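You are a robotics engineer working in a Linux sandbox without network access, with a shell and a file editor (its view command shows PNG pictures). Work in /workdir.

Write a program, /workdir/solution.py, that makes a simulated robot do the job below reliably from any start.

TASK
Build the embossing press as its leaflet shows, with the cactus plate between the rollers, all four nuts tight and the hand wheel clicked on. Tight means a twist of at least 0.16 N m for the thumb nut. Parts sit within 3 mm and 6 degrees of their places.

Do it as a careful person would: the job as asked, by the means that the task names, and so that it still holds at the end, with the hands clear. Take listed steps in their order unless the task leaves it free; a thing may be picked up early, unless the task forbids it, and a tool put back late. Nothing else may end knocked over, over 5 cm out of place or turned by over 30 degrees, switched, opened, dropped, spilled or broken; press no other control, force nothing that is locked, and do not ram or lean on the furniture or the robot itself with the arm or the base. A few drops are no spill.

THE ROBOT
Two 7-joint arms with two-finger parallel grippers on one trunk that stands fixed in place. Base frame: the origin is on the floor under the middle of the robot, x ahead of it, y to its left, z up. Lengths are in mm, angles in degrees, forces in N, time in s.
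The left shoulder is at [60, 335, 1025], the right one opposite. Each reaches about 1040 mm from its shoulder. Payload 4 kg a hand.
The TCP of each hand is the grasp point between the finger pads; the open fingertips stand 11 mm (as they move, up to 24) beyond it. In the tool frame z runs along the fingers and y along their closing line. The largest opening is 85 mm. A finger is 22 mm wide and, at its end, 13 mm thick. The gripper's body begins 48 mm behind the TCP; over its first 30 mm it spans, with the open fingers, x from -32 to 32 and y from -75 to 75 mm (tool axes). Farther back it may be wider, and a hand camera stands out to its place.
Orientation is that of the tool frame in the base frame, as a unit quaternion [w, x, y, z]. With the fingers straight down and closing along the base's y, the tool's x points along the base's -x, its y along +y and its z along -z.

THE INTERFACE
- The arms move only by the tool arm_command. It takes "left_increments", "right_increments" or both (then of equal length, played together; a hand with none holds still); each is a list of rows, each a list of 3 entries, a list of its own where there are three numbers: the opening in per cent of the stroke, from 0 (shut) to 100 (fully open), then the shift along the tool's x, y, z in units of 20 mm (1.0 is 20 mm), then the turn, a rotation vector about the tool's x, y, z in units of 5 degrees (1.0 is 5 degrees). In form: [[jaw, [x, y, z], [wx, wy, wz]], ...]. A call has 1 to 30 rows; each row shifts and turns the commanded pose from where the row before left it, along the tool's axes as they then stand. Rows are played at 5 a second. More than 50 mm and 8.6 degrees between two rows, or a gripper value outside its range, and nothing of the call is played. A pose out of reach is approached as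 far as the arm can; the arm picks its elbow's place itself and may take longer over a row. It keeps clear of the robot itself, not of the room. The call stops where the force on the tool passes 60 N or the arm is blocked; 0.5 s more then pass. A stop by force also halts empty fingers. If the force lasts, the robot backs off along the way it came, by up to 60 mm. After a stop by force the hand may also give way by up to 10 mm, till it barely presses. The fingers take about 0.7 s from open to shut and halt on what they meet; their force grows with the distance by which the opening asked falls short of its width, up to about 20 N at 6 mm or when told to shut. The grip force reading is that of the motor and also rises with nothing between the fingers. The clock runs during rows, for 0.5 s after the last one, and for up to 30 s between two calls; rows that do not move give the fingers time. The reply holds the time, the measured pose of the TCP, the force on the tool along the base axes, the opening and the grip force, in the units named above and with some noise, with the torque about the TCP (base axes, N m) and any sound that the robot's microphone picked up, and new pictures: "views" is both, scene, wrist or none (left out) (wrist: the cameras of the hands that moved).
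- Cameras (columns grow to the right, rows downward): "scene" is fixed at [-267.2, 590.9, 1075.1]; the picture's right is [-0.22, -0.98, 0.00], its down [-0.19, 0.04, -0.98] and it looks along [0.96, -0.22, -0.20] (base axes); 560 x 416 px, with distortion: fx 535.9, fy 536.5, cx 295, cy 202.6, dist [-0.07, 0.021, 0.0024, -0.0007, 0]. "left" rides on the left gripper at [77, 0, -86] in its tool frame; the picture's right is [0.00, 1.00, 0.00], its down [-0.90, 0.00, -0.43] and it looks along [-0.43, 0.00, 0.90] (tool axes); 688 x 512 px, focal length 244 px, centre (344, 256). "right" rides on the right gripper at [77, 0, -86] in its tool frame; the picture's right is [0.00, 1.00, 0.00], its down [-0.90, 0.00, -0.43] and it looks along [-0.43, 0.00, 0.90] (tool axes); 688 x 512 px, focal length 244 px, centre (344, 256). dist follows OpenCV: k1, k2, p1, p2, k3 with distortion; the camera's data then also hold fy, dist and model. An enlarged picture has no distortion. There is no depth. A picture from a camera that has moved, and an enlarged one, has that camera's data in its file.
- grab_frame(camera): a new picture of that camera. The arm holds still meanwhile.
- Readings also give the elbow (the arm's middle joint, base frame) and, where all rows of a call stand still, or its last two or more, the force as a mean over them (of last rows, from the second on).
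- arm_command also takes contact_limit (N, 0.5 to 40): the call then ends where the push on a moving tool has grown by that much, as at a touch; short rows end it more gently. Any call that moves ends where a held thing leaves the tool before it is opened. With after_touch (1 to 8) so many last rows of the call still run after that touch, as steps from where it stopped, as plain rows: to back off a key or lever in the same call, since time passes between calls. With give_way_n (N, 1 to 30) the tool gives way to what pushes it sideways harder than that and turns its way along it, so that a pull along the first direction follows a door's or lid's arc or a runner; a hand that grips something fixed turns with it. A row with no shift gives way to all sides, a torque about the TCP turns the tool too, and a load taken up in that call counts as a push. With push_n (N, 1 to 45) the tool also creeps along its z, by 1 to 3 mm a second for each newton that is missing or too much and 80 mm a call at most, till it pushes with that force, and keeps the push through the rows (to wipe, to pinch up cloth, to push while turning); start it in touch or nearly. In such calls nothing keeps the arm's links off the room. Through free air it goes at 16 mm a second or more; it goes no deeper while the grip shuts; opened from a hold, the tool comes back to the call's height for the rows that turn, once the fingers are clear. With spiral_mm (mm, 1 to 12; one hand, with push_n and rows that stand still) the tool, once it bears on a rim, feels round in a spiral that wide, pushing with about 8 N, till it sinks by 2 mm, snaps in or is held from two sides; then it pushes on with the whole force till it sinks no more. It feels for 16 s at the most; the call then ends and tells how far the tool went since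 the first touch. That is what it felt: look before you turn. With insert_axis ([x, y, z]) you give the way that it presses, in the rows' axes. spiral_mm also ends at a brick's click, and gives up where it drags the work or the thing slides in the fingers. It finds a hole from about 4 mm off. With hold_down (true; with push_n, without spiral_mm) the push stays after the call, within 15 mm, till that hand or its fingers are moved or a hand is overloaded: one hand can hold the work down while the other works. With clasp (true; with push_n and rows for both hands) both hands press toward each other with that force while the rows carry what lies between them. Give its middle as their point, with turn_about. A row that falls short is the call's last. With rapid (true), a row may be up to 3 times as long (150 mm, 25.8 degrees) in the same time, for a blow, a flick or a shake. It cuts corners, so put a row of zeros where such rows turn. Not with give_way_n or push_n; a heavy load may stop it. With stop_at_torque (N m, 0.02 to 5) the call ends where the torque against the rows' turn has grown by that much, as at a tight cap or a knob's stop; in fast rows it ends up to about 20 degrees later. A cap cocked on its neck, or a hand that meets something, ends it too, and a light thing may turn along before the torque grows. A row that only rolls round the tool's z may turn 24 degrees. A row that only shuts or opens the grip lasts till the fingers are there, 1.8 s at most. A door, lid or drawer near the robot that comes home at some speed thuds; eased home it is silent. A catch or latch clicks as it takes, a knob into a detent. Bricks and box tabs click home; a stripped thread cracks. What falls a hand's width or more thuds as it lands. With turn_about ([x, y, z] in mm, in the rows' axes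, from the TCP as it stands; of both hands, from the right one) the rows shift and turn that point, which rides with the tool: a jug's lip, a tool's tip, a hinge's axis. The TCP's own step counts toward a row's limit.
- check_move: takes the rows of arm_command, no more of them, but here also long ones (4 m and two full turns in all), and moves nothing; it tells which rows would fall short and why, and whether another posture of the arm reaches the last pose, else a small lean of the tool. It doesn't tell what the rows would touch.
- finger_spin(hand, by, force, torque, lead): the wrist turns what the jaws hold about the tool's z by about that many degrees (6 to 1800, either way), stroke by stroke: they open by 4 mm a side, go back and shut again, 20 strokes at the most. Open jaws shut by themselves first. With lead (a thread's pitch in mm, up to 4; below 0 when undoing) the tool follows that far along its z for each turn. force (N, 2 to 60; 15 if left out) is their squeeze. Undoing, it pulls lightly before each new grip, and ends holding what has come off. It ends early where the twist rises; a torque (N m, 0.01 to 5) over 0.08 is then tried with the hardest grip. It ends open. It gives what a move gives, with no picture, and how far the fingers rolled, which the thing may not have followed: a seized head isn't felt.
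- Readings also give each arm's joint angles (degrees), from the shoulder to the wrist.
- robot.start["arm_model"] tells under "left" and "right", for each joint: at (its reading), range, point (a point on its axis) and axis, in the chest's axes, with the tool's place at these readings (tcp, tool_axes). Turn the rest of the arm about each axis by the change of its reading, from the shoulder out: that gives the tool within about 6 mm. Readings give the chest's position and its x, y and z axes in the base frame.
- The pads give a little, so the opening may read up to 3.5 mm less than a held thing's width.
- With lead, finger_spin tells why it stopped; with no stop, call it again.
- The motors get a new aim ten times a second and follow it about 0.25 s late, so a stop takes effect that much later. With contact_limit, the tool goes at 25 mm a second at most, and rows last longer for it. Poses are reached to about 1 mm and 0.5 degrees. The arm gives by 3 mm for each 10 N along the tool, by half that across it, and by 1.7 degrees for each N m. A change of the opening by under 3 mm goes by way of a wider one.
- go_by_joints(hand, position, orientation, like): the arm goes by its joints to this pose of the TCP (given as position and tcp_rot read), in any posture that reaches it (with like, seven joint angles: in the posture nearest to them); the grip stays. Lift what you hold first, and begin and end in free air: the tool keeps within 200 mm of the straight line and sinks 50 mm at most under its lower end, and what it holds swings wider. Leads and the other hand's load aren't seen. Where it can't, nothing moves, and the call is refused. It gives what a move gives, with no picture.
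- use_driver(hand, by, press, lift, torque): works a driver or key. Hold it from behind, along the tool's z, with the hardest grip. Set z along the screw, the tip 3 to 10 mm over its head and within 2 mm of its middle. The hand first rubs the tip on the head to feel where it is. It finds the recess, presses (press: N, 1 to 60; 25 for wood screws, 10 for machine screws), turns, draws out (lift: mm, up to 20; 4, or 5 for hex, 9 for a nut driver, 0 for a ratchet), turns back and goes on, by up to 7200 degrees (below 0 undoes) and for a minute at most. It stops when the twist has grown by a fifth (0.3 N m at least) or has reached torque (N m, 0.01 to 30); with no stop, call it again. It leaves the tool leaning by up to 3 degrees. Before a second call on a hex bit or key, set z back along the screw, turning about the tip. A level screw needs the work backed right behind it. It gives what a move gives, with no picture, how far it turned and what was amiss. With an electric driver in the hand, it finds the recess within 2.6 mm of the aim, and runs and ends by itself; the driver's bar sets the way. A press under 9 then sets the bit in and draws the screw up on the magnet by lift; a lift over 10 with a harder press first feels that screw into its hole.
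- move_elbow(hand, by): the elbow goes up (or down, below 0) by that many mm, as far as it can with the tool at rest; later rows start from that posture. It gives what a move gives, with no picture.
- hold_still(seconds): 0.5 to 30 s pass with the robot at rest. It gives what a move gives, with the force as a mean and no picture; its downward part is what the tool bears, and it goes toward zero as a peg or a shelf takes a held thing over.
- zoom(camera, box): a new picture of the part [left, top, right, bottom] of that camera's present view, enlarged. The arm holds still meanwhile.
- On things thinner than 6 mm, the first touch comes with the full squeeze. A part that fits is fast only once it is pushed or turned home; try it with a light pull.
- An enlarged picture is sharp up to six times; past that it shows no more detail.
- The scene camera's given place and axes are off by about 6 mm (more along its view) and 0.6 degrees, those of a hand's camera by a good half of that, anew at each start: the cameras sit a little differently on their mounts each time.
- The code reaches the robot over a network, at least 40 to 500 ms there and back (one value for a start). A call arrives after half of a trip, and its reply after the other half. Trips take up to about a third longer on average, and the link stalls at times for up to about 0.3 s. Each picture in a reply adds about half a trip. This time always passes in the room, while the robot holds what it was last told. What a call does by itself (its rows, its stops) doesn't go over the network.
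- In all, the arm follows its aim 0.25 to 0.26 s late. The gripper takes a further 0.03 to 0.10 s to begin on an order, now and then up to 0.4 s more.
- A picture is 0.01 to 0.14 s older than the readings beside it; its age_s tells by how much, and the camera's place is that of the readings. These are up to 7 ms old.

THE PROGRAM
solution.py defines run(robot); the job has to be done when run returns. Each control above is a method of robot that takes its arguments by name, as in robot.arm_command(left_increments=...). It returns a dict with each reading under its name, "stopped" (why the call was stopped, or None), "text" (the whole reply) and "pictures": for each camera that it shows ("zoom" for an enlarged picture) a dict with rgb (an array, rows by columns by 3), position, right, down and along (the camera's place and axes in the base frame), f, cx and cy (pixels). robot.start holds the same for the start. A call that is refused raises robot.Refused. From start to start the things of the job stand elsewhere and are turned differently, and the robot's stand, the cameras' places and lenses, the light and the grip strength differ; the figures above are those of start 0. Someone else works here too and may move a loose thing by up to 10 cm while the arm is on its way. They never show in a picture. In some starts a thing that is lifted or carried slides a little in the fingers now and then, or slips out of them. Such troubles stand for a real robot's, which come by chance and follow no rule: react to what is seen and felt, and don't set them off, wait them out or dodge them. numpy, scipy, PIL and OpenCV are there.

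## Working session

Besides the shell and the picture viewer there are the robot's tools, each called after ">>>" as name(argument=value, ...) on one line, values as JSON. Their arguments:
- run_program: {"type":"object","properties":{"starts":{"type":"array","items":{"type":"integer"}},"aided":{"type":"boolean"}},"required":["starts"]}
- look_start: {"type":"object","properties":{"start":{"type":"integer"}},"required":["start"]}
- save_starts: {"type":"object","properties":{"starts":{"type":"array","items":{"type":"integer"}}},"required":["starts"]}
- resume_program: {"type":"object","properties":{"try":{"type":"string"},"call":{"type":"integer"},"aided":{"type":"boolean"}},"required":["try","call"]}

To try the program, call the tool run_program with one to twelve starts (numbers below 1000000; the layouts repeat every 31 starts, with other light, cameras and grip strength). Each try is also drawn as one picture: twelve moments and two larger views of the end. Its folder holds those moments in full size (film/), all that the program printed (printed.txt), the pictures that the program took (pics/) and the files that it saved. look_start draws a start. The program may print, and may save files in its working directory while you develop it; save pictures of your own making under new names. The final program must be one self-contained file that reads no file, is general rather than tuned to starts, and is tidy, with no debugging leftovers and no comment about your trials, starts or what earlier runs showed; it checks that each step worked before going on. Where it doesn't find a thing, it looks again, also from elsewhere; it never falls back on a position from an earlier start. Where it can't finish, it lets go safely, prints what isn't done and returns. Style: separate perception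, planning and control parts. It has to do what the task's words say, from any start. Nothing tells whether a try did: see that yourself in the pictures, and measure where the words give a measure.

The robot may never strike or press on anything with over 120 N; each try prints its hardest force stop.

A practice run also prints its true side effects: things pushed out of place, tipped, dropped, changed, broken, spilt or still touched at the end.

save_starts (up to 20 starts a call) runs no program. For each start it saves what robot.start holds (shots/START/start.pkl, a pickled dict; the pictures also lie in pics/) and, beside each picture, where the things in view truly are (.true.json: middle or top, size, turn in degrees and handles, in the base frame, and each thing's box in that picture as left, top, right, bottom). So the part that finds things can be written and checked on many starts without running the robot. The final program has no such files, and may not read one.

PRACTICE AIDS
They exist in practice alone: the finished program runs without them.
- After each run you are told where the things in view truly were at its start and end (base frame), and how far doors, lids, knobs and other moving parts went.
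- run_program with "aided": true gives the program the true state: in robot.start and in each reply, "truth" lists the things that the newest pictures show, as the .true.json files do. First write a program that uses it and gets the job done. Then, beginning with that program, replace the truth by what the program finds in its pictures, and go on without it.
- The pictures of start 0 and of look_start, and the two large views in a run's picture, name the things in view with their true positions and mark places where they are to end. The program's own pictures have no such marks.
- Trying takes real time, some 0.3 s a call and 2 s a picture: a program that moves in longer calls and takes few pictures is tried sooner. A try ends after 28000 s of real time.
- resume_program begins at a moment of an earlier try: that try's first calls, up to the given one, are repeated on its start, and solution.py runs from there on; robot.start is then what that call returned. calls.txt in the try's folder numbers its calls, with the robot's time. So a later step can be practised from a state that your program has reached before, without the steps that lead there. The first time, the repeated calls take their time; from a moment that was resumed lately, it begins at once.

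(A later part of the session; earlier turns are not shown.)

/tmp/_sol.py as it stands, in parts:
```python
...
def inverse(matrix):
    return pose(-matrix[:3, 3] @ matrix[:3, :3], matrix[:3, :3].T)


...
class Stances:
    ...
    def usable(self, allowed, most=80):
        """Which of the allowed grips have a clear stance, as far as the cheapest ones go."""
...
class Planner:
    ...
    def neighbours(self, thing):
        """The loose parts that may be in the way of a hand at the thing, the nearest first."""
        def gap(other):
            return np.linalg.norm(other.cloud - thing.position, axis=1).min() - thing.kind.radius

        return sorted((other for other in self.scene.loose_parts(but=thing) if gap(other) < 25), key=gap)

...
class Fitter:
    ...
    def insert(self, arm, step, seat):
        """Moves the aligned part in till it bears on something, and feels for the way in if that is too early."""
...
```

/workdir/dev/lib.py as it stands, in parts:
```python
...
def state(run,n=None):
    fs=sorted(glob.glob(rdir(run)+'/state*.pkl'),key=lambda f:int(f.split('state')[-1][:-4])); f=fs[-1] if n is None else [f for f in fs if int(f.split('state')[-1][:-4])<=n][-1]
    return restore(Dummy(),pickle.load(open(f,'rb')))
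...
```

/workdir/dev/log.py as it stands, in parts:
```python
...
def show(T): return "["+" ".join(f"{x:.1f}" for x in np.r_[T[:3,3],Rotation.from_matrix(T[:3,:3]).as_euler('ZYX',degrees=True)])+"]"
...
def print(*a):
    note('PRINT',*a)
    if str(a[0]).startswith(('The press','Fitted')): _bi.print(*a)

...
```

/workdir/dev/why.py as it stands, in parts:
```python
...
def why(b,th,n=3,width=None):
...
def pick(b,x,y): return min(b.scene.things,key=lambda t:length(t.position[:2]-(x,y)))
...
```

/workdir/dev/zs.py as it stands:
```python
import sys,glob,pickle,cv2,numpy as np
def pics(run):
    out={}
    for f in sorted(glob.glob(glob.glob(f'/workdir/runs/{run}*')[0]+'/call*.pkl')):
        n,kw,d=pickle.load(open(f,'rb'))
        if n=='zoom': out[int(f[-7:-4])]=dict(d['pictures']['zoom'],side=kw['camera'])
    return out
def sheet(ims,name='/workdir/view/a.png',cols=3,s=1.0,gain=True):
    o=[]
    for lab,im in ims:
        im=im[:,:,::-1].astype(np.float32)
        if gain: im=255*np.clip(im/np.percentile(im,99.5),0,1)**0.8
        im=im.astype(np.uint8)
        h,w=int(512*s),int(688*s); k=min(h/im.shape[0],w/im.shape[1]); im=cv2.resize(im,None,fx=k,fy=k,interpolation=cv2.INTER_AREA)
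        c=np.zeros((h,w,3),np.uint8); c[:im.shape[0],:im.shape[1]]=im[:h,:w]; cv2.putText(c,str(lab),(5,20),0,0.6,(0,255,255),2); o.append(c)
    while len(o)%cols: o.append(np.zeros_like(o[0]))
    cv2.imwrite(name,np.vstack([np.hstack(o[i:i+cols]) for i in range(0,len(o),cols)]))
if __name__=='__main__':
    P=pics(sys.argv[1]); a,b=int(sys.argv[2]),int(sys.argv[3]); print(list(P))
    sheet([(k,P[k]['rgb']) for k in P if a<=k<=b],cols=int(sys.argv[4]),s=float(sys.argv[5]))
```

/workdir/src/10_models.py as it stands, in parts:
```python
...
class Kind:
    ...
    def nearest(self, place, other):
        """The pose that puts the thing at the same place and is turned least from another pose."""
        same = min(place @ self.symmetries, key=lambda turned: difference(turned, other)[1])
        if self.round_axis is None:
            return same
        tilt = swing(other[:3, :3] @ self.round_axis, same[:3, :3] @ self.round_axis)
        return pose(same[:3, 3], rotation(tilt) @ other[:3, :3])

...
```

```bash
cd /workdir && cat dev/lib.py && cat src/10_models.py
```

```text
import glob,sys,pickle,json,os,time
_src=''.join(open(f).read() for f in sorted(glob.glob('/workdir/src/*.py')))
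open('/tmp/_sol.py','w').write(_src)
exec(compile(_src,'/tmp/_sol.py','exec'))
sys.path.insert(0,'/workdir/dev')
from zs import sheet
np.set_printoptions(precision=2,suppress=True,linewidth=170)
def qpose(d,s):
    q=d[s+'_tcp_rot']; return pose(d[s+'_position'],Rotation.from_quat([*q[1:],q[0]]).as_matrix())
def given(p): return pose(p['position'],Rotation.from_matrix(np.array([p[k] for k in ('right','down','along')]).T).as_matrix())
def bright(rgb):
    im=rgb.astype(np.float32); return np.ascontiguousarray((255*np.clip(im/np.percentile(im,99.5),0,1)**.8).astype(np.uint8))
def draw(view,items,im=None,hand=False,col=(255,0,255),r=12):
    im=bright(view.rgb) if im is None else im
    for shape,place in items:
        P,_=shape.edges(apply(inverse(place),view.eye))
        for u in view.project(apply(place,P)):
            if abs(u).max()<3000: cv2.circle(im,tuple(np.round(u*16).astype(int).tolist()),r,col,-1,cv2.LINE_AA,4)
    if hand:
        c,_=cv2.findContours((view.clear<.5).astype(np.uint8),cv2.RETR_LIST,cv2.CHAIN_APPROX_NONE); cv2.drawContours(im,c,-1,(0,255,0),1)
    return im
def show(T): return np.r_[T[:3,3],Rotation.from_matrix(T[:3,:3]).as_euler('ZYX',degrees=True)].round(2)
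def truth(s):
    th={}
    for c in ['scene','left','right']:
        for t in json.load(open(f'/workdir/shots/{s%31}/pics/000_{c}.true.json'))['things']:
            th[(t['name'],tuple(t.get('centre',t.get('top',[]))))]=t
    return th
def note(*a): pass
def rdir(run): return sorted(glob.glob(f'/workdir/runs/{run}' if '_' in str(run) else f'/workdir/runs/*_start{run}'))[-1]
def calls(run):
    out={}
    for f in sorted(glob.glob(rdir(run)+'/call*.pkl')):
        n,kw,d=pickle.load(open(f,'rb'))
        for p in (d.get('pictures') or {}).values():
            if p['rgb'].ndim<3: p['rgb']=cv2.imdecode(p['rgb'],1)
        out[int(f.split('call')[-1][:-4])]=(n,kw,d)
    return out
def old_views(run,F,mounts={}):
    out={}
    for i,(n,kw,d) in calls(run).items():
        if 'left_position' in d: last=d
        if n in('zoom','grab_frame') and kw['camera']!='scene':
            s=kw['camera']; p=list(d['pictures'].values())[0]; m=mounts.get(s,np.eye(4)); out[i]=View(p,inverse(F)@given(p)@m,CAMERA@m,last[s+'_finger_gap'])
    return out
def views(run):
    out={}
    for f in sorted(glob.glob(rdir(run)+'/view*.pkl')):
        p,cam,mount,gap,items=pickle.load(open(f,'rb')); p['rgb']=cv2.imdecode(p['rgb'],1); v=View(p,cam,mount,gap)
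        K={k.name:k for k in PARTS+[LEAFLET,BOARD]}; v.items=[(K[n],P) for n,P in items]; out[int(f.split('view')[-1][:-4])]=v
    return out
exec('def _state('+open('/workdir/dev/log.py').read().split('def _state(')[1])
class Dummy: _n=0
def state(run,n=None):
    fs=sorted(glob.glob(rdir(run)+'/state*.pkl'),key=lambda f:int(f.split('state')[-1][:-4])); f=fs[-1] if n is None else [f for f in fs if int(f.split('state')[-1][:-4])<=n][-1]
    return restore(Dummy(),pickle.load(open(f,'rb')))
def crop(v,p,r,n=360,items=(),gam=.6):
    p=np.array(p,float); c=v.project(p[None])[0]; s=n/2/(r/v.pixel_size(p))
    M=np.array([[s,0,n/2-s*c[0]],[0,s,n/2-s*c[1]]]); im=(255*np.clip(v.rgb/np.percentile(v.rgb,92),0,1)**gam).astype(np.uint8)
    im=cv2.warpAffine(im,M,(n,n),flags=cv2.INTER_CUBIC)
    for shape,place in items:
        P,_=shape.edges(apply(inverse(place),v.eye))
        for u in v.project(apply(place,P))@M[:,:2].T+M[:,2]:
            if abs(u).max()<3000: cv2.circle(im,tuple(np.round(u*16).astype(int).tolist()),20,(255,0,255),-1,cv2.LINE_AA,4)
    return im
def grid(ims,cols=4):
    n=max(im.shape[0] for _,im in ims); m=max(im.shape[1] for _,im in ims); out=np.zeros((-(-len(ims)//cols)*n,min(cols,len(ims))*m,3),np.uint8)
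    for k,(t,im) in enumerate(ims):
        im=im.copy(); cv2.putText(im,str(t),(3,14),0,.5,(255,255,0),1); out[k//cols*n:,k%cols*m:][:im.shape[0],:im.shape[1]]=im
    cv2.imwrite('/workdir/view/a.png',out[...,::-1])
def sees(v,p,m=20):
    p=np.array(p,float); c=v.project(p[None])[0]; return v.pixel_size(p)>0 and (c>m).all() and (c<v.size-m).all() and v.sample(v.clear,p[None])[0]>.9
def base_of(run,V=None,C=None,side=None):
    V=V or views(run); C=C or calls(run); out=[]
    for i in sorted(V)[-8:]:
        s=C[i][1]['camera']; d=next(C[j][2] for j in range(i,0,-1) if 'left_position' in C[j][2]); out.append(V[i].pose@inverse(V[i].mount)@inverse(qpose(d,s)))
    return pose(np.mean([o[:3,3] for o in out],0),Rotation.from_matrix([o[:3,:3] for o in out]).mean().as_matrix())


# ======================================================================================
# Models of the things
# ======================================================================================

# The frame is bolted to the bench, so the bench's edges are given in the press's axes. Walls stand
# at its right end and behind it.
BENCH_HEIGHT = 740.0
BENCH_FRONT, BENCH_BACK, BENCH_RIGHT = -135.0, 360.0, 396.0
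PRESS_FLOORS = (10, 30, 48, 66, 84)
STUDS = [(x, y) for y in (40, -40) for x in (-29, 29)]


def frame_shape():
    shape = Shape(6.0).box((-100, 100), (-50.3, 50.3), (0, 10), "teal")
    for s in SIGNS:
        shape.box((100 * s, 120 * s), (-12, 12), (0, 4.5), "teal", edges=False)
        shape.box((36 * s, 80 * s), (-14, 14), (10, 43), "teal")
        for x in (44, 72):
            shape.cylinder((x * s, 0, 0), Z, 2.5, (43, 48.6), "steel", (False, False))
        for t in SIGNS:
            shape.box((10.4 * s, 42 * s), (34 * t, 46 * t), (10, 75), "teal")
            shape.cylinder((29 * s, 40 * t, 0), Z, 3, (75, 96), "steel", (False, False))
    return shape


def block_shape():
    shape = Shape(2.5).box((-10, 10), (-6.4, 6.4), (-16, 5.5), "gold", edges=False)
    for s in SIGNS:
        shape.box((-14, 14), (6.4 * s, 9.5 * s), (-15, 5.5), "gold", edges=False)
        cheek = [(5.3, 5.5), (5.3, 13), (7.2, 16)]
        shape.piece([(x * s, y, z) for x, z in cheek + [(10, 16), (10, 5.5)] for y in (-9.5, 9.5)], "gold")
        for x, half, z in ((7.2, 9.5, 16), (5.3, 9.5, 13), (10, 6.4, 16), (10, 6.4, -14.7)):
            shape.line((x * s, -half, z), (x * s, half, z))
        shape.line((-5.3, 9.5 * s, 5.5), (5.3, 9.5 * s, 5.5))
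        for t in SIGNS:
            shape.box((10 * s, 14 * s), (6.4 * t, 9.5 * t), (5.5, 16), "gold", edges=False)
            shape.line(*[(x * s, 9.5 * t, z) for x, z in cheek + [(14, 16), (14, -13)]])
            shape.line((14 * s, 9.5 * t, 16), (14 * s, 6.4 * t, 16), (14 * s, 6.4 * t, -13))
            shape.line((14 * s, 6.4 * t, 16), (10 * s, 6.4 * t, 16))
            shape.line((14 * s, 7.2 * t, -14.5), (14 * s, 8.7 * t, -14.5))
    return shape


def roller_shape(colour, front_end):
    shape = Shape().cylinder((0, 0, 0), Y, 13, (-28.5, 28.5), colour, (False, False))
    shape.ring(-30 * Y, Y, 11.5).ring(30 * Y, Y, 11.5)
    shape.cylinder((0, 0, 0), Y, 5, (30, 53), "steel", (False, True))
    shape.cylinder((0, 0, 0), Y, 5, (max(front_end, -56), -30), "steel", (True, False))
    if front_end < -56:
        shape.cylinder((0, 0, 0), Y, 4, (front_end + 1.5, -56), "steel", (False, False))
        shape.ring(front_end * Y, Y, 2.6)
    return shape


def slab_shape(size, colour, holes=(), radius=0.0):
    shape = Shape().box(*[(-s / 2, s / 2) for s in size], colour)
    for x, s in itertools.product(holes, SIGNS):
        shape.ring(np.array([x, 0, s * size[2] / 2]), Z, radius)
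    return shape


def nut_shape():
    shape = Shape(2.0).cylinder((0, 0, 0), Z, 12.2, (-2.2, 6.2), "black")
    shape.cylinder((0, 0, 0), Z, 11.2, (6.2, 7), "black", (False, True))
    shape.cylinder((0, 0, 0), Z, 8.1, (-7, -2.2), "black", (True, False))
    return shape.ring(7 * Z, Z, 3.4).ring(-7 * Z, Z, 3.4)


def wheel_shape():
    shape = Shape().cylinder((0, 0, 0), Y, 27.5, (-5.3, 5.3), "red", (False, False))
    shape.cylinder((0, 0, 0), Y, 25.8, (-7.1, 7.1), "red").barrels.pop()
    shape.cylinder((0, 0, 0), Y, 10, (7.1, 14.75), "red", (False, True))
    return shape.ring(14.75 * Y, Y, 4.5)


def board_shape():
    """The neighbouring kit's board, with room for the cacti and blossoms that stand on it."""
    shape = Shape(8.0).box((-60, 60), (-85, 85), (-10, 10), "wood")
    for spans in (((-56, 56), (-76, -9), (10, 29)), ((-46, 46), (12, 91), (10, 72)), ((-46, 8), (18, 83), (72, 90)),
                  ((35, 45), (15, 87), (72, 97)), ((35, 45), (34, 70), (97, 114))):
        shape.box(*spans, None, edges=False)
    return shape


def leaflet_shape():
    shape = Shape(10.0).line((-210, 46, 80), (-210, 0, 0), (210, 0, 0), (210, 46, 80))
    return shape.piece([(x, y, z) for x in (-210, 210) for y, z in ((-2, 0), (151, 265), (200, 0))], "white")


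@dataclass(frozen=True)
class Pinch:
    """A pair of faces that the pads can bear on: their normal, the width between them and their extent.

    The grip may be moved along the faces to each of the offsets. The bite is how far the fingertips
    reach past the point that they aim at.
    """
    axis: int
    width: float
    spans: tuple
    offsets: tuple = ((0, 0, 0),)
    least_bite: float = -8.0


@dataclass(eq=False)
class Kind:
    """A kind of thing, modelled as it sits in the press.

    girth: the least width of a patch of its colour that is worth a closer look.
    rests: the ways it can lie, the usual one first, as its upward axis and its middle's height.
    flips: the axes about which a half turn leaves it the same; round_axis: any turn does.
    near_flip: an axis about which a half turn leaves it only nearly the same.
    """
    name: str
    shape: Shape
    colour: str
    girth: float
    rests: list
    count: int = 1
    pinches: tuple = ()
    flips: tuple = ()
    round_axis: np.ndarray = None
    near_flip: np.ndarray = None
    headings: tuple = (-180, 180)

    def radius(self):
        shown = [corners for corners, colour in zip(self.shape.pieces, self.shape.colours) if colour]
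        return float(np.linalg.norm(np.vstack(shown), axis=1).max())

    def symmetries(self):
        flips = [np.eye(4)] + [turn(axis, 180) for axis in self.flips]
        if self.round_axis is None:
            return np.array(flips)
        return np.array([flip @ turn(self.round_axis, a) for flip in flips for a in range(0, 360, 15)])

    def lowest(self, place):
        """How far the thing's lowest point is above the bench."""
        return float(apply(place, self.shape.corners)[:, 2].min())

    def nearest(self, place, other):
        """The pose that puts the thing at the same place and is turned least from another pose."""
        same = min(place @ self.symmetries, key=lambda turned: difference(turned, other)[1])
        if self.round_axis is None:
            return same
        tilt = swing(other[:3, :3] @ self.round_axis, same[:3, :3] @ self.round_axis)
        return pose(same[:3, 3], rotation(tilt) @ other[:3, :3])

    def squared(self, place):
        """The same place, with a round thing's x axis turned level."""
        if self.round_axis is None or abs(place[2, :3] @ self.round_axis) > 0.999:
            return place
        level_x = unit(np.cross(place[:3, :3] @ self.round_axis, Z)) @ place[:3, :3]
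        return place @ turn(self.round_axis, arctan(level_x @ np.cross(self.round_axis, X), level_x @ X))


FRAME = frame_shape()
UNKNOWN_LEFT = Shape(15.0).box((-600, -340), (-100, 110), (0, 135), None, edges=False)
UNKNOWN_BACK_LEFT = Shape(15.0).box((-900, -400), (130, BENCH_BACK), (0, 265), None, edges=False)
UNKNOWN_BACK = Shape(15.0).box((-400, BENCH_RIGHT), (130, BENCH_BACK), (0, 265), None, edges=False)


def spread(axis, *distances):
    return tuple(tuple(d * axis) for d in sorted({sign * d for d in distances for sign in SIGNS}))


ROLLER_PINCH = Pinch(0, 26, ((0, 0), (-28, 28), (-4, 4)), spread(Y, 0, 8, 16), 4)
BLOCK = Kind("bearing block", block_shape(), "gold", 10, [(Z, 16), (Y, 9.5), (X, 14), (-Z, 16)], 4,
             (Pinch(1, 19, ((-14, 14), (0, 0), (-15, 16))), Pinch(0, 28, ((0, 0), (-9.5, 9.5), (-15, 16)))), (Z,),
             near_flip=X)
STEEL_ROLLER = Kind("steel roller", roller_shape("steel", -72), "steel", 15, [(Z, 21), (Z, 13)], 1,
                    (ROLLER_PINCH,), round_axis=Y, near_flip=Z)
BLACK_ROLLER = Kind("black roller", roller_shape("black", -53), "black", 17, [(Z, 21), (Z, 13)], 1,
                    (ROLLER_PINCH,), (Z,), Y)
FEED_TABLE = Kind("feed table", slab_shape((80, 54, 6), "slate", (-14, 14), 3.5), "slate", 17, [(Z, 3)], 2,
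                  (Pinch(1, 54, ((-40, 40), (0, 0), (-3, 3)), spread(X, 0, 7, 14, 24)),
                   Pinch(0, 80, ((0, 0), (-27, 27), (-3, 3)), spread(Y, 0, 8, 16))), (X, Y, Z))
PLATE = Kind("cactus plate", slab_shape((170, 52, 6), "cream"), "cream", 24, [(Z, 19), (Z, 3)], 1,
             (Pinch(1, 52, ((-85, 85), (0, 0), (-3, 3)), spread(X, 0, 20, 40, 58, 66)),))
CAP_BAR = Kind("cap bar", slab_shape((84, 16, 10), "gold", (-29, 29), 3.6), "gold", 7, [(Z, 5), (Y, 8)], 2,
               (Pinch(1, 16, ((-42, 42), (0, 0), (-5, 5)), spread(X, 0, 10, 20, 28)),
                Pinch(2, 10, ((-42, 42), (-8, 8), (0, 0)), spread(X, 0, 20))), (X, Y, Z))
NUT = Kind("thumb nut", nut_shape(), "black", 9, [(Z, 7), (X, 12.2), (-Z, 7)], 4,
           (Pinch(0, 24, ((0, 0), (-4, 4), (-2, 6)), spread(Y, 0, 4, 8)),), round_axis=Z, near_flip=X)
WHEEL = Kind("hand wheel", wheel_shape(), "red", 9, [(Z, 31), (Z, 27.5), (Y, 7.1), (-Y, 14.75)], 1,
             (Pinch(0, 55, ((0, 0), (-6, 6), (-7, 7)), spread(Y, 0, 5, 9), 4),), round_axis=Y, near_flip=Z)
PARTS = [PLATE, WHEEL, BLACK_ROLLER, FEED_TABLE, CAP_BAR, BLOCK, NUT, STEEL_ROLLER]
LEAFLET = Kind("leaflet", leaflet_shape(), "white", 0, [(Z, 0)], 2)
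BOARD = Kind("garden board", board_shape(), "wood", 45, [(Z, 10)], headings=(-9, 10))


@dataclass(eq=False)
class Step:
    """A step of the leaflet. The part comes in straight, first meets the press at the entry and is last
    looked at from the standoff; both are distances from its seat."""
    name: str
    kind: Kind
    seat: np.ndarray
    entry: float
    standoff: float
    way_in: tuple = (0, 0, -1)

    @property
    def way(self):
        return np.array(self.way_in, float)


SIDES = (("back", 40), ("front", -40))
STEPS = [*[Step(f"lower {side} block", BLOCK, shift(0, y, 26), 65, 74) for side, y in SIDES],
         Step("steel roller", STEEL_ROLLER, shift(0, 0, 36.5), 10.5, 52),
         *[Step(f"upper {side} block", BLOCK, shift(0, y, 58), 33, 42) for side, y in SIDES],
         *[Step(f"{side} feed table", FEED_TABLE, shift(x, 0, 46), 5.6, 15) for side, x in (("right", 58), ("left", -58))],
         Step("cactus plate", PLATE, shift(0, 0, 52.5), 2, 32),
         Step("black roller", BLACK_ROLLER, shift(0, 0, 68.5), 10.5, 20),
         *[Step(f"{side} cap bar", CAP_BAR, shift(0, y, 80), 21, 28) for side, y in SIDES],
         *[Step(f"thumb nut {k + 1}", NUT, shift(x, y, 92), 11, 19) for k, (x, y) in enumerate(STUDS)],
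         Step("hand wheel", WHEEL, shift(0, -70.75, 36.5), 16, 24, (0, 1, 0))]


# The hand, in the tool's axes.

CAMERA = pose((77, 0, -86), np.array([[0, 1, 0], [-0.9022, 0, -0.4313], [-0.4313, 0, 0.9022]]).T)
FULL_GAP = 85.4


def fingertip(gap):
    """How far beyond the grasp point the fingertips stand at this opening."""
    return np.sqrt(57.15 ** 2 - (gap / 2 - 4.9) ** 2) - 32.0


@functools.cache
def hand_boxes(gap):
    """The fingers, the gripper and the arm's last links as boxes: pairs of a pose and half sizes."""
    def box(xs, ys, zs):
        spans = np.array([xs, ys, zs], float)
        return pose(spans.mean(1)), abs(spans[:, 1] - spans[:, 0]) / 2

    def link(start, end, half_x, half_thickness):
        start, end = np.array([0, *start], float), np.array([0, *end], float)
        along = unit(end - start)
        return (pose((start + end) / 2, np.array([X, np.cross(along, X), along]).T),
                np.array([half_x, half_thickness, length(end - start) / 2]))

    tip, half = fingertip(gap), gap / 2
    boxes = []
    for s in SIGNS:
        boxes += [box((-11, 11), (half * s, (half + 8) * s), (tip - 38, tip)),
                  box((-11, 11), ((half + 6) * s, (half + 13.5) * s), (tip - 45, tip - 4)),
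                  box((-14, 14), ((half + 4) * s, (half + 32) * s), (tip - 60, tip - 40)),
                  link(((half + 8) * s, tip - 43), (12.7 * s, -83), 19.5, 6),
                  box((-14, 14), (min(half + 20, 58) * s, 76 * s), (-97, -34))]
    return boxes + [box((-32, 32), (-40, 40), (-90, -47)),
                    box((-41, 41), (-41, 41), (-128, -76)),
                    box((-56, -38), (-16, 16), (-114, -75)),
                    box((38, 102), (-18, 18), (-128, -75)),
                    box((-48, 90), (-48, 48), (-250, -128))]


@functools.cache
def hand_shape(gap):
    """What the hand's own camera sees of the gripper."""
    shape = Shape().box((-21, 21), (-30, 30), (-88, -45), "hand", edges=False)
    for place, half in hand_boxes(gap)[:10]:
        shape.piece(apply(place, list(itertools.product(*zip(-half, half)))), "hand")
    return shape
```

```bash
cd /workdir && cat src/70_job.py
```

```text
# ======================================================================================
# Control: handling the parts
# ======================================================================================

class Handler:
    """Takes things up, carries them and lays them down."""

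    def __init__(self, lookout):
        self.lookout, self.scene = lookout, lookout.scene

    def carry(self, arm, goal):
        if not arm.travel(goal, self.lookout.obstacles()):
            raise Trouble(f"the {arm.side} arm finds no clear way")

    def reach(self, thing, transfer):
        """Brings the open fingers round a thing, by a last look from just over it. Gives its pose in the tool's axes."""
        arm, stance, kind = transfer.arm, transfer.take, thing.kind
        self.lookout.engage(arm)
        self.carry(arm, stance.tool @ shift(z=-APPROACH))
        seen = self.scene.recheck(thing, arm.zoom(around(thing, 15)))
        note("hover", show(seen.place), seen.support, seen.count, difference(seen.place, thing.place))
        if seen.support < 0.55 * thing.score:
            raise Trouble(f"the {kind.name} is no longer where it was")
        planned = kind.nearest(seen.place, thing.place) @ inverse(thing.place) @ stance.tool
        spare = height_over_bench(planned, hand_boxes(transfer.width)) - BENCH_GAP
        tool = moved(planned, -spare * Z) if spare < 1 else planned
        arm.opening, arm.way_out = stance.opening, tool @ shift(z=-APPROACH)
        arm.play([arm.way_out] * 2 + [arm.way_out @ shift(z=8)])
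        entry = tool @ shift(z=stance.lead)
        if not arm.move(entry, 4, contact_limit=6) and (inverse(arm.measured) @ entry)[2, 3] > 2.5:
            raise Trouble(f"the fingers met something on their way to the {kind.name}")
        if stance.lead:
            arm.shut_at_depth(transfer.width)
        return inverse(tool) @ planned @ transfer.hold

    def take(self, thing, transfer):
        arm, kind = transfer.arm, thing.kind
        arm.misses.append(transfer.take.tool)
        hold = self.reach(thing, transfer)
        arm.set_fingers(transfer.width - 10)
        if arm.gap > transfer.width - 4.5:
            arm.set_fingers(0)
        arm.load = Load(kind, hold, transfer.width, transfer.leave.opening)
        if not arm.holding:
            arm.load = None
            arm.set_fingers(transfer.take.opening)
            raise Trouble(f"the fingers didn't close on the {kind.name}")
        self.scene.things.remove(thing)
        arm.way_out = moved(arm.aim, transfer.lift)
        if not arm.move(arm.way_out, 6):
            raise Trouble(f"the {kind.name} didn't come up")
        arm.way_out = None
        arm.misses.pop()

    def check_hold(self, arm, slack, points=np.zeros((0, 3))):
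        """Finds how the held thing sits in the hand, by a view that also takes in the points.

        Gives the view, or None if the thing doesn't sit as it should.
        """
        load = arm.load
        if not arm.holding:
            raise Trouble(f"the {load.kind.name} has left the hand")
        view = arm.zoom(np.vstack([around(Thing(load.kind, arm.aim @ load.hold), 12), points]))
        tool = view.pose @ inverse(arm.mount)
        found = find_in_hand(load.kind.shape, tool, load.hold, view, slack, self.scene.solids())
        note("in hand", show(inverse(tool @ load.hold) @ found.place), found.support, found.count)
        if found.support < 0.35 and found.count > 20:
            return None
        load.hold = inverse(tool) @ load.kind.nearest(found.place, tool @ load.hold)
        return view

    def require_hold(self, arm, slack, points=np.zeros((0, 3))):
        view = self.check_hold(arm, slack, points)
        if view is None:
            raise Trouble(f"the {arm.load.kind.name} doesn't sit in the hand as it should")
        return view

    def let_go(self, arm):
        opening, arm.load = arm.load.opening, None
        arm.set_fingers(opening)
        arm.way_out = arm.aim @ shift(z=-APPROACH)
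        self.withdraw(arm)

    def withdraw(self, arm):
        """Takes the hand back the way it came in."""
        way_out, arm.way_out = arm.way_out, None
        if way_out is not None:
            arm.move(way_out, 8)
        if not arm.load and arm.opening < FULL_GAP:
            arm.set_fingers(FULL_GAP)

    def lay(self, arm, place):
        """Lowers the held thing to a place on the bench till it touches, and lets go."""
        kind = arm.load.kind
        self.carry(arm, moved(place, LIFT * Z) @ inverse(arm.load.hold))
        self.check_hold(arm, CARRIED)
        arm.way_out, tool = arm.aim, place @ inverse(arm.load.hold)
        near, beyond = moved(tool, 5 * Z), moved(tool, -3 * Z)
        arm.play(interpolate(arm.aim, near, 5) + interpolate(near, beyond, 1.5), contact_limit=3)
        if not arm.holding:
            raise Trouble(f"the {kind.name} has left the hand")
        self.scene.things.append(Thing(kind, moved(place, -kind.lowest(place) * Z), Scene.GOOD, 1.0))
        self.let_go(arm)

    def relay(self, thing, transfer):
        """Moves a thing to another place on the bench."""
        note("STAGING", thing.kind.name, transfer.arm.side, show(inverse(transfer.hold)), show(transfer.take.tool), show(transfer.leave.tool), transfer.take.opening, transfer.cost)
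        self.take(thing, transfer)
        self.check_hold(transfer.arm, JUST_TAKEN)
        self.lay(transfer.arm, transfer.place)


# ======================================================================================
# Control: fitting a part into the press
# ======================================================================================

NUT_PITCH = 1.0
NUT_TORQUE = 0.3
NUT_THREAD = 5.5
WHEEL_PUSH = 14


class Fitter:
    """Takes a step's part up, brings it home and makes it fast."""

    def __init__(self, handler):
        self.handler, self.scene = handler, handler.scene

    def align(self, arm, step, seat):
        """Brings the held part in line with its seat, by pictures that show both it and the frame."""
        load, goal = arm.load, moved(seat, -step.standoff * step.way)
        for _ in range(3):
            view = self.handler.require_hold(arm, CARRIED, PRESS_TOP)
            offset = self.scene.press_offset(view, [(step.kind.shape, arm.aim @ load.hold)])
            arm.aim = between(arm.aim, inverse(offset) @ arm.aim, 0.9)
            distance, degrees = difference(arm.aim @ load.hold, goal)
            if not arm.move(goal @ inverse(load.hold), 5, contact_limit=6):
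                raise Trouble(f"the {step.kind.name} met something before its seat")
            if distance < 3.5 and degrees < 2.5:
                return

    @staticmethod
    def to_go(arm, step):
        """How far the held part is from its seat, along its way in."""
        return (step.seat - arm.measured @ arm.load.hold)[:3, 3] @ step.way

    def insert(self, arm, step, seat):
        """Moves the aligned part in till it bears on something, and feels for the way in if that is too early."""
        home, poses = seat @ inverse(arm.load.hold), [arm.aim]
        for distance, stride in ((step.entry + 2, 5), (max(step.entry - 5, 3), 2), (3, 5), (-2.5, 1.5)):
            if distance < (home - poses[-1])[:3, 3] @ step.way:
                poses += interpolate(poses[-1], moved(home, -distance * step.way), stride)
        arm.play(poses[1:], contact_limit=6)
        note("inserted", self.to_go(arm, step), show(inverse(home) @ arm.measured), arm.force)
        if self.to_go(arm, step) > {NUT: NUT_THREAD + 1.5, WHEEL: 9}.get(step.kind, 2.5) and arm.holding:
            arm.feel_in(step.way, 2.5 if step.kind is WHEEL else 4)
            note("spiralled", self.to_go(arm, step), show(inverse(home) @ arm.measured), arm.force)

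    def is_home(self, arm, step):
        self.handler.require_hold(arm, CARRIED, PRESS_TOP)
        note("to go", self.to_go(arm, step))
        return self.to_go(arm, step) < 3

    @staticmethod
    def run_down(arm, travel):
        """Turns a nut down its stud till it takes the torque; tells whether it did so after about that travel."""
        rolled, due = 0, 360 * travel / NUT_PITCH
        for _ in range(6):
            rolled += arm.spin(by=1800, torque=NUT_TORQUE, lead=NUT_PITCH)
            if "twist" in arm.stopped:
                rolled += arm.spin(by=60, torque=NUT_TORQUE, lead=NUT_PITCH)
                note("spun", rolled, due)
                if "twist" in arm.stopped or rolled > 0.9 * due:
                    return rolled > 0.5 * due
        return False

    def screw_on(self, arm, step):
        """Screws the held nut tight. If it doesn't take its thread, it is turned back and stays in the hand."""
        if not self.is_home(arm, replace(step, seat=moved(step.seat, NUT_THREAD * Z))):
            return False
        if self.run_down(arm, NUT_THREAD):
            return True
        arm.spin(by=-900, lead=-NUT_PITCH)
        arm.set_fingers(0)
        return False

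    def tighten(self, step, nut, transfer):
        """Goes on with a nut that has been let go part of the way down its stud."""
        self.handler.reach(nut, transfer)
        if self.run_down(transfer.arm, nut.position[2] - step.seat[2, 3] - 1.5):
            self.scene.things.remove(nut)
            self.scene.seated[step] = Thing(NUT, step.seat)
        self.handler.withdraw(transfer.arm)

    def click_on(self, arm, step):
        """Pushes the wheel on till its catch is heard to snap."""
        if "snap" not in arm.sounds and arm.holding and self.to_go(arm, step) < 11:
            arm.move(moved(arm.aim, (self.to_go(arm, step) + 4) * step.way), 0.8, contact_limit=WHEEL_PUSH)
        note("pushed", self.to_go(arm, step), arm.sounds)
        return "snap" in arm.sounds and self.is_home(arm, step)

    def install(self, step, thing, transfer):
        """Takes a part up, puts it in its seat and lets go; tells whether a look from there shows it seated."""
        arm, handler = transfer.arm, self.handler
        finish = {NUT: self.screw_on, WHEEL: self.click_on}.get(step.kind, self.is_home)
        note("TRANSFER", arm.side, show(inverse(transfer.hold)), show(transfer.take.tool), show(transfer.leave.tool), transfer.lift, transfer.take.opening, transfer.leave.opening, transfer.cost)
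        handler.take(thing, transfer)
        handler.require_hold(arm, JUST_TAKEN)
        handler.carry(arm, moved(transfer.place, -step.standoff * step.way) @ inverse(arm.load.hold))
        for _ in range(3):
            self.align(arm, step, transfer.place)
            arm.way_out, arm.sounds = arm.aim, ""
            self.insert(arm, step, transfer.place)
            if finish(arm, step):
                handler.let_go(arm)
                self.scene.seated[step] = part = Thing(step.kind, step.seat)
                return self.scene.shows_seated(step, arm.zoom(np.vstack([around(part, 5), PRESS_TOP])))
            handler.withdraw(arm)
        raise Trouble(f"the {step.kind.name} doesn't go in")

    def slide_home(self, thing, transfer):
        """Slides a part that has shifted in the press back to its seat."""
        arm = transfer.arm
        home = transfer.place @ inverse(self.handler.reach(thing, transfer))
        arm.set_fingers(0)
        arm.move(moved(home, (arm.aim - home)[2, 3] * Z), 1.0, contact_limit=12)
        arm.set_fingers(transfer.leave.opening)
        self.handler.withdraw(arm)


# ======================================================================================
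# Control: the job
# ======================================================================================

class Builder:
    """Works through the leaflet's steps, and sorts out what goes wrong on the way."""

    ATTEMPTS = 12

    def __init__(self, robot):
        self.lookout = Lookout(robot)
        self.scene, self.arms = self.lookout.scene, self.lookout.arms
        self.planner = Planner(self.scene, self.arms)
        self.handler = Handler(self.lookout)
        self.fitter = Fitter(self.handler)
        self.unconfirmed = set()

    def audit(self, steps):
        """Checks that the steps' parts are in their seats. One that is found lying elsewhere is to be fitted again."""
        self.unconfirmed -= set(steps)
        for step in self.lookout.missing_from_press(steps):
            part = self.scene.seated.pop(step)
            note("DOUBT", step.name)
            stray = self.lookout.hunt(step.kind, part.position)
            stray = stray and self.lookout.inspect(stray)
            if not stray or stray.score < Scene.GOOD or stray.is_at(step.seat, 4, 7):
                self.scene.things = [thing for thing in self.scene.things if thing is not stray]
                self.scene.seated[step] = part
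                self.unconfirmed |= set() if stray and stray.is_at(step.seat, 4, 7) else {step}

    def free_hand(self, arm):
        """Ends a move that went wrong: what is still held is laid down, and what has dropped is looked for."""
        load, point = arm.load, arm.measured[:3, 3]
        if load and not arm.holding:
            arm.load, arm.opening = None, load.opening
        self.handler.withdraw(arm)
        if arm.load:
            stance = self.planner.put_down(arm)
            if stance is None:
                raise Trouble(f"there is no place to lay the {load.kind.name}")
            load.opening = stance.opening
            self.handler.lay(arm, stance.tool @ load.hold)
        elif load:
            self.lookout.hunt(load.kind, point)
            if length(point[:2]) < 220:
                self.audit(list(self.scene.seated))

    def make_room(self, thing, others):
        """Moves the first of the other things that can be moved out of a thing's way; tells whether one could."""
        for other in others:
            other = other in self.scene.things and self.lookout.inspect(other)
            transfer = other and self.planner.aside(other, thing)
            if transfer:
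                self.handler.relay(other, transfer)
                return True
        return False

    def attempt(self, step):
        """Does the next thing that brings a step nearer."""
        kind = step.kind
        if min((thing.failures for thing in self.scene.all(kind)), default=3) in (3, 7):
            self.lookout.hunt(kind, self.arms[0].aim[:3, 3])
        if not self.scene.all(kind):
            raise Trouble(f"no {kind.name} can be found")
        wanted = self.planner.choose(kind)
        point = wanted.position.copy()
        thing = self.lookout.inspect(wanted)
        if thing is None:
            self.lookout.hunt(kind, point)
            return
        thing.failures += 1
        if kind is NUT and thing.is_at(step.seat, NUT_THREAD + 2, 7) and thing.failures % 2:
            transfer = self.planner.spin(step, thing)
            if transfer:
                self.fitter.tighten(step, thing, transfer)
            return
        hindrance = self.planner.hindrance(thing)
        if hindrance and thing.failures < 5 and self.make_room(thing, [hindrance]) or thing not in self.scene.things:
            return
        transfer, to_seat = self.planner.toward_seat(step, thing)
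        if to_seat:
            if not self.fitter.install(step, thing, transfer):
                self.audit([step])
        elif transfer:
            self.handler.relay(thing, transfer)
        elif not self.make_room(thing, self.planner.neighbours(thing)):
            raise Trouble(f"the {kind.name} can't be taken hold of")

    def centre_plate(self):
        """The plate lies loose between the rollers. It is slid back if the later steps have shifted it."""
        step = next(step for step in STEPS if step.kind is PLATE)
        for _ in range(4):
            try:
                self.handler.withdraw(self.arms[0])
                plate = self.scene.measure_seated(step, self.lookout.press_views())
                if plate.is_at(step.seat, 1.8, 2):
                    return
                transfer = self.planner.slide(step, plate)
                if transfer:
                    self.fitter.slide_home(plate, transfer)
            except Trouble as trouble:
                print(f"{step.name}: {trouble}")
        self.unconfirmed.add(step)

    def open_steps(self):
        return [step for step in STEPS if step not in self.scene.seated]

    def work(self):
        """Goes on till every part is seated or a step has used up its attempts."""
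        attempts = collections.Counter()
        while self.open_steps() and attempts[step := self.open_steps()[0]] < self.ATTEMPTS:
            attempts[step] += 1
            note("STEP", step.name, dump(self))
            try:
                for arm in self.arms:
                    self.free_hand(arm)
                if step is self.open_steps()[0]:
                    self.attempt(step)
                if not self.open_steps():
                    self.audit(STEPS)
            except Trouble as trouble:
                print(f"{step.name}: {trouble}")

    def stand_down(self):
        """Empties the hands and takes them away from the bench."""
        for action, arm in itertools.product((self.free_hand, self.free_hand, self.lookout.park), self.arms):
            try:
                action(arm)
            except Trouble as trouble:
                print(trouble)

    def build(self):
        try:
            self.lookout.find_press()
            self.lookout.survey()
        except Trouble as trouble:
            print(trouble)
        else:
            self.work()
            if not self.open_steps():
                self.centre_plate()
            self.stand_down()

    def report(self):
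        for step in STEPS:
            if step not in self.scene.seated:
                print(f"Not done: {step.name}")
            elif step in self.unconfirmed:
                print(f"Fitted, but not seen in its seat: {step.name}")
        if not self.open_steps() and not self.unconfirmed:
            print("The press is built.")


def run(robot):
    builder = Builder(robot)
    builder.build()
    builder.report()
```

```bash
cd /workdir && export OMP_NUM_THREADS=1 OPENBLAS_NUM_THREADS=1 && cat > dev/why2.py <<'E'
import sys; sys.path.insert(0,'/workdir/dev')
from why import *
a=sys.argv[1].split(','); b=state(a[0],int(a[1]) if a[1] else None); th=pick(b,float(a[2]),float(a[3])); why(b,th,2)
pl=b.planner
print('neighbours',[(t.kind.name,show(t.place).round()) for t in pl.neighbours(th)])
for k,takes in enumerate(pl.takes(th)):
    s=takes[0]; rel=show(inverse(th.place)@th.kind.nearest(s.places[0],th.place))[3:].round()
    out=[]
    for s in takes:
        u=s.usable(True); out.append((s.arm.side,int(np.isfinite(s.least).sum()),int(u.sum())))
    print(k,rel,out,flush=True)
E
(python3 dev/why2.py 023_start119,21,-280,280 > /tmp/a.txt; python3 dev/why2.py 022_start110,,-299,284 >> /tmp/a.txt) & (python3 dev/why2.py 023_start125,21,347,-41 > /tmp/b.txt;  python3 dev/why2.py 023_start125,21,-275,153 >> /tmp/b.txt); wait; cat /tmp/a.txt /tmp/b.txt; grep -h "STAGING\|TRANSFER\|STEP" runs/023_start125/log.txt | cut -c1-260 | sed -n 1,40p
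```

```text
cap bar [-279.89  279.87    4.97  -57.73   -0.09   -0.01] lift [ 0.  0. 30.]
  right {16.0: (8, 0), 10.0: (0, 0)} 1.0
    16 [-258.  245.   26.  122.  -45. -180.] 53 -5.3 {'leaflet': -5.3}
    16 [-258.  244.   27.  122.  -45. -180.] 54 -5.3 {'leaflet': -5.3}
  left {16.0: (15, 0), 10.0: (0, 0)} 0.0
    16 [-256.  241.   25.  122.  -52. -180.] 54 -10.8 {'leaflet': -10.8}
    16 [-261.  250.   25.  122.  -52. -180.] 54 -6.6 {'leaflet': -6.6}
neighbours []
0 [0. 0. 0.] [('right', 8, 0), ('left', 15, 0)]
1 [0. 0. 8.] [('right', 0, 0), ('left', 24, 0)]
2 [ 0.  0. -8.] [('right', 0, 0), ('left', 0, 0)]
3 [-15.  -0.  -0.] [('right', 13, 0), ('left', 131, 0)]
4 [15. -0.  0.] [('right', 6, 0), ('left', 0, 0)]
5 [-15.  -0.   8.] [('right', 0, 0), ('left', 64, 0)]
6 [15. -0.  8.] [('right', 0, 0), ('left', 0, 0)]
7 [-15.  -0.  -8.] [('right', 0, 0), ('left', 12, 0)]
8 [15. -0. -8.] [('right', 0, 0), ('left', 0, 0)]
9 [-30.  -0.  -0.] [('right', 0, 0), ('left', 134, 0)]
10 [30. -0.  0.] [('right', 0, 0), ('left', 0, 0)]
11 [-30.  -0.   8.] [('right', 0, 0), ('left', 59, 0)]
12 [30. -0.  8.] [('right', 0, 0), ('left', 0, 0)]
13 [-30.  -0.  -8.] [('right', 0, 0), ('left', 48, 0)]
14 [30. -0. -8.] [('right', 0, 0), ('left', 0, 0)]
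15 [-45.  -0.  -0.] [('right', 0, 0), ('left', 56, 0)]
16 [45. -0.  0.] [('right', 0, 0), ('left', 0, 0)]
17 [-45.  -0.   8.] [('right', 0, 0), ('left', 35, 0)]
18 [45. -0.  8.] [('right', 0, 0), ('left', 0, 0)]
19 [-45.  -0.  -8.] [('right', 0, 0), ('left', 37, 0)]
20 [45. -0. -8.] [('right', 0, 0), ('left', 0, 0)]
21 [-60.  -0.  -0.] [('right', 0, 0), ('left', 136, 0)]
22 [60. -0.  0.] [('right', 0, 0), ('left', 0, 0)]
23 [-60.  -0.   8.] [('right', 0, 0), ('left', 48, 0)]
24 [60. -0.  8.] [('right', 0, 0), ('left', 0, 0)]
25 [-60.  -0.  -8.] [('right', 0, 0), ('left', 57, 0)]
26 [60. -0. -8.] [('right', 0, 0), ('left', 0, 0)]
27 [-0.  0. 14.] [('right', 0, 0), ('left', 2, 0)]
28 [  0.   0. -14.] [('right', 0, 0), ('left', 0, 0)]
29 [-15.  -0.  14.] [('right', 0, 0), ('left', 4, 0)]
30 [15. -0. 14.] [('right', 0, 0), ('left', 0, 0)]
31 [-15.  -0. -14.] [('right', 0, 0), ('left', 0, 0)]
32 [ 15.  -0. -14.] [('right', 0, 0), ('left', 0, 0)]
33 [-30.  -0.  14.] [('right', 0, 0), ('left', 2, 0)]
34 [30. -0. 14.] [('right', 0, 0), ('left', 0, 0)]
35 [-30.  -0. -14.] [('right', 0, 0), ('left', 0, 0)]
36 [ 30.  -0. -14.] [('right', 0, 0), ('left', 0, 0)]
37 [-45.  -0.  14.] [('right', 0, 0), ('left', 0, 0)]
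38 [45. -0. 14.] [('right', 0, 0), ('left', 0, 0)]
39 [-45.  -0. -14.] [('right', 0, 0), ('left', 0, 0)]
40 [ 45.  -0. -14.] [('right', 0, 0), ('left', 0, 0)]
41 [-60.  -0.  14.] [('right', 0, 0), ('left', 0, 0)]
42 [60. -0. 14.] [('right', 0, 0), ('left', 0, 0)]
43 [-60.  -0. -14.] [('right', 0, 0), ('left', 2, 0)]
44 [ 60.  -0. -14.] [('right', 0, 0), ('left', 0, 0)]
feed table [-299.    283.51    3.02  -41.52    0.07    0.05] lift [ 0.  0. 30.]
  right {80.0: (0, 0), 54.0: (0, 0)} 0.7
  left {80.0: (0, 0), 54.0: (0, 0)} 0.0
neighbours []
0 [0. 0. 0.] [('right', 0, 0), ('left', 0, 0)]
1 [-15.  -0.   0.] [('right', 0, 0), ('left', 0, 0)]
2 [15.  0. -0.] [('right', 0, 0), ('left', 8, 0)]
3 [-30.  -0.   0.] [('right', 0, 0), ('left', 6, 0)]
4 [30.  0. -0.] [('right', 0, 0), ('left', 5, 0)]
5 [-45.  -0.   0.] [('right', 0, 0), ('left', 12, 0)]
6 [45.  0. -0.] [('right', 0, 0), ('left', 8, 0)]
7 [-60.  -0.   0.] [('right', 0, 0), ('left', 7, 0)]
8 [60.  0. -0.] [('right', 0, 0), ('left', 4, 0)]
feed table [346.74 -40.9    2.95 -27.72  -0.04  -0.  ] lift [ 0.  0. 30.]
  right {80.0: (57, 0), 54.0: (119, 22)} 1.3
    80 [347. -41.  14.  62.   0. 180.] 18 -39.0 wall
    80 [347. -41.  15.  62.   0. 180.] 20 -39.0 wall
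    54 [ 347.  -41.   22.  152.    0. -180.] 4 -19.5 wall
    54 [ 347.  -41.   23.  152.    0. -180.] 7 -19.5 wall
  left {80.0: (0, 0), 54.0: (0, 0)} 0.0
neighbours [('cap bar', array([ 302.,  -33.,   14., -141.,    2.,   14.]))]
0 [0. 0. 0.] [('right', 176, 22), ('left', 0, 0)]
1 [-15.  -0.  -0.] [('right', 194, 0), ('left', 0, 0)]
2 [15. -0.  0.] [('right', 173, 0), ('left', 0, 0)]
3 [-30.  -0.  -0.] [('right', 194, 0), ('left', 0, 0)]
4 [30. -0.  0.] [('right', 175, 0), ('left', 0, 0)]
5 [-45.  -0.  -0.] [('right', 194, 0), ('left', 0, 0)]
6 [45. -0.  0.] [('right', 194, 0), ('left', 0, 0)]
7 [-60.  -0.  -0.] [('right', 168, 0), ('left', 0, 0)]
8 [60. -0.  0.] [('right', 194, 0), ('left', 0, 0)]
feed table [-275.47  152.93   14.35   -8.15    0.97    0.41] lift [ 0.  0. 30.]
  right {80.0: (78, 0), 54.0: (18, 0)} 0.7
    80 [-278.  135.   20.   80.  -60. -178.] 58 -3.9 {'garden board': -1.0, 'thumb nut': -3.9}
    80 [-277.  142.   21.   80.  -60. -178.] 58 -2.9 {'garden board': -0.2, 'thumb nut': -2.9}
    54 [-237.  147.   22.  173.  -61.  179.] 53 -10.0 {'wood': -1.0, 'leaflet': -10.0, 'thumb nut': -0.6}
    54 [-236.  147.   23.  173.  -61.  179.] 53 -10.0 {'wood': -0.8, 'leaflet': -10.0, 'thumb nut': -0.6}
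  left {80.0: (190, 76), 54.0: (0, 0)} 1.2
    80 [-275.  152.   22.   82.   -8. -179.] 19 0.6 {'thumb nut': 0.6}
    80 [-275.  152.   21.   82.   -8. -179.] 19 0.6 {'thumb nut': 0.6}
neighbours [('thumb nut', array([-244.,  128.,    7.,  180.,   -0.,   -0.])), ('cap bar', array([-361.,  209.,    5.,  -78.,   -0.,    0.]))]
0 [0. 0. 0.] [('right', 96, 0), ('left', 190, 76)]
1 [-15.  -0.   0.] [('right', 481, 0), ('left', 226, 0)]
2 [15.  0. -0.] [('right', 284, 0), ('left', 1644, 80)]
3 [-30.  -0.   1.] [('right', 418, 0), ('left', 1984, 38)]
4 [30.  0. -0.] [('right', 173, 0), ('left', 2091, 3)]
5 [-45.  -0.   1.] [('right', 139, 0), ('left', 2089, 0)]
6 [45.  1. -1.] [('right', 92, 0), ('left', 2081, 0)]
7 [-60.   0.   1.] [('right', 297, 0), ('left', 2093, 23)]
8 [60.  1. -1.] [('right', 269, 0), ('left', 1915, 45)]
STEP lower back block 21
STAGING bearing block left [0.0 -14.9 -19.4 -90.0 -37.5 0.0] [226.1 -67.5 35.5 -163.4 37.5 179.9] [200.0 -112.4 24.4 90.0 -52.5 180.0] 44 117.12643796535752
STEP lower back block 45
TRANSFER right [-0.0 0.0 27.0 180.0 0.0 180.0] [140.2 -98.6 43.0 154.5 0.1 -179.9] [-0.0 40.0 53.0 180.0 0.0 180.0] [ 0.  0. 30.] 35 35 8.802994648214145
STEP lower front block 75
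STAGING bearing block right [0.0 16.6 16.6 90.0 45.0 180.0] [181.5 -105.1 26.0 30.3 -45.0 179.9] [128.7 -98.3 32.6 -120.0 45.0 -180.0] 44 71.84517055139919
STEP lower front block 96
TRANSFER right [-0.0 0.0 27.0 180.0 0.0 180.0] [188.3 -44.4 43.0 7.7 -0.3 -180.0] [-0.0 -40.0 53.0 180.0 0.0 180.0] [ 0.  0. 30.] 35 35 9.652337855454498
STEP steel roller 120
TRANSFER right [0.0 -0.0 -20.6 90.0 0.0 0.0] [-179.2 -27.7 41.6 68.7 -0.3 180.0] [-0.0 -0.0 57.1 90.0 0.0 180.0] [ 0.  0. 30.] 42 35 6.207141293770345
STEP upper back block 142
TRANSFER right [-0.0 0.0 20.0 180.0 0.0 180.0] [137.1 -82.5 36.0 150.0 0.1 180.0] [-0.0 40.0 78.0 180.0 0.0 180.0] [ 0.  0. 30.] 35 35 7.527794798201685
STEP upper front block 168
TRANSFER right [-0.0 0.0 20.0 180.0 0.0 180.0] [-5.8 -107.7 36.0 125.4 -0.0 179.9] [-0.0 -40.0 78.0 180.0 0.0 180.0] [ 0.  0. 30.] 35 35 6.440513622589876
STEP right feed table 192
STAGING cap bar right [0.0 0.0 -23.1 0.0 0.0 0.0] [297.3 -29.6 32.8 40.0 -5.7 166.6] [179.0 -60.0 28.1 90.0 0.0 180.0] 32 17.631791340861376
STEP right feed table 214
STAGING feed table right [-2.1 0.0 -16.1 180.0 -45.0 0.0] [-274.0 150.5 32.2 -22.4 45.0 -179.3] [243.2 29.0 23.1 -150.0 45.0 -180.0] 70.0 74.40938667051928
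STEP right feed table 228
TRANSFER right [-26.7 0.0 -20.5 180.0 -7.5 0.0] [321.7 -27.9 23.5 152.3 7.8 179.4] [84.7 0.0 66.5 0.0 7.5 180.0] [-24.   0.  30.] 70 70 32.74540216383714
STEP left feed table 254
STAGING feed table right [-41.5 0.0 -17.5 180.0 -45.0 0.0] [-237.7 135.1 33.6 -22.4 45.0 -179.3] [227.3 -8.9 24.5 -120.0 45.0 -180.0] 82.0 95.47944351920307
STEP left feed table 278
TRANSFER right [0.0 0.0 -18.7 0.0 0.0 0.0] [243.9 29.8 21.6 70.2 -0.1 179.9] [-58.0 0.0 64.7 180.0 0.0 180.0] [ 0.  0. 30.] 70 70 4.4463925430295825
STEP cactus plate 302
STAGING cactus plate right [-57.2 0.0 21.4 0.0 22.5 180.0] [-74.0 113.2 39.8 -5.3 21.9 179.8] [251.0 -33.2 24.4 90.0 22.5 180.0] 68 106.15993520393442
STEP cactus plate 324
TRANSFER right [58.0 0.0 19.1 0.0 0.0 180.0] [251.1 81.5 33.4 90.0 -4.3 179.4] [58.0 0.0 71.6 0.0 0.0 180.0] [ 0.  0. 30.] 68 68 52.23323197373344
STEP black roller 347
TRANSFER right [0.0 -5.3 -19.9 90.0 15.0 0.0] [-243.4 -8.2 40.7 68.6 -14.9 180.0] [-0.0 -5.3 88.4 90.0 -15.0 180.0] [ 0.  0. 30.] 42 42 28.19337662435653
STEP back cap bar 370
TRANSFER right [28.0 0.0 -24.1 0.0 0.0 0.0] [178.6 -31.8 28.9 90.4 0.2 179.7] [-28.0 40.0 104.1 180.0 0.0 180.0] [ 0.  0. 30.] 32 32 23.896803447535902
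STEP front cap bar 393
STAGING cap bar left [0.4 0.0 -23.2 0.0 22.5 0.0] [-363.6 207.0 28.1 101.8 -22.7 179.9] [194.4 -47.8 28.2 30.0 -22.5 180.0] 32 67.45429741728964
STEP front cap bar 415
TRANSFER right [28.0 0.0 -24.1 0.0 0.0 0.0] [218.1 -34.0 28.9 30.0 -0.0 -179.9] [-28.0 -40.0 104.1 180.0 0.0 180.0] [ 0.  0. 30.] 32 32 25.103544903784417
STEP thumb nut 1 439
STAGING thumb nut left [0.0 10.7 20.5 -90.0 -7.5 180.0] [-293.0 154.5 27.3 75.0 -7.5 -180.0] [-126.4 -96.3 27.5 60.0 -7.5 180.0] 40 31.40309849216775
STEP thumb nut 1 460
TRANSFER right [0.0 0.0 22.7 90.0 0.0 180.0] [-121.8 -86.3 29.5 119.9 0.0 179.9] [-29.0 40.0 114.7 120.0 0.0 180.0] [ 0.  0. 30.] 40 40 1.5240380694854485
```

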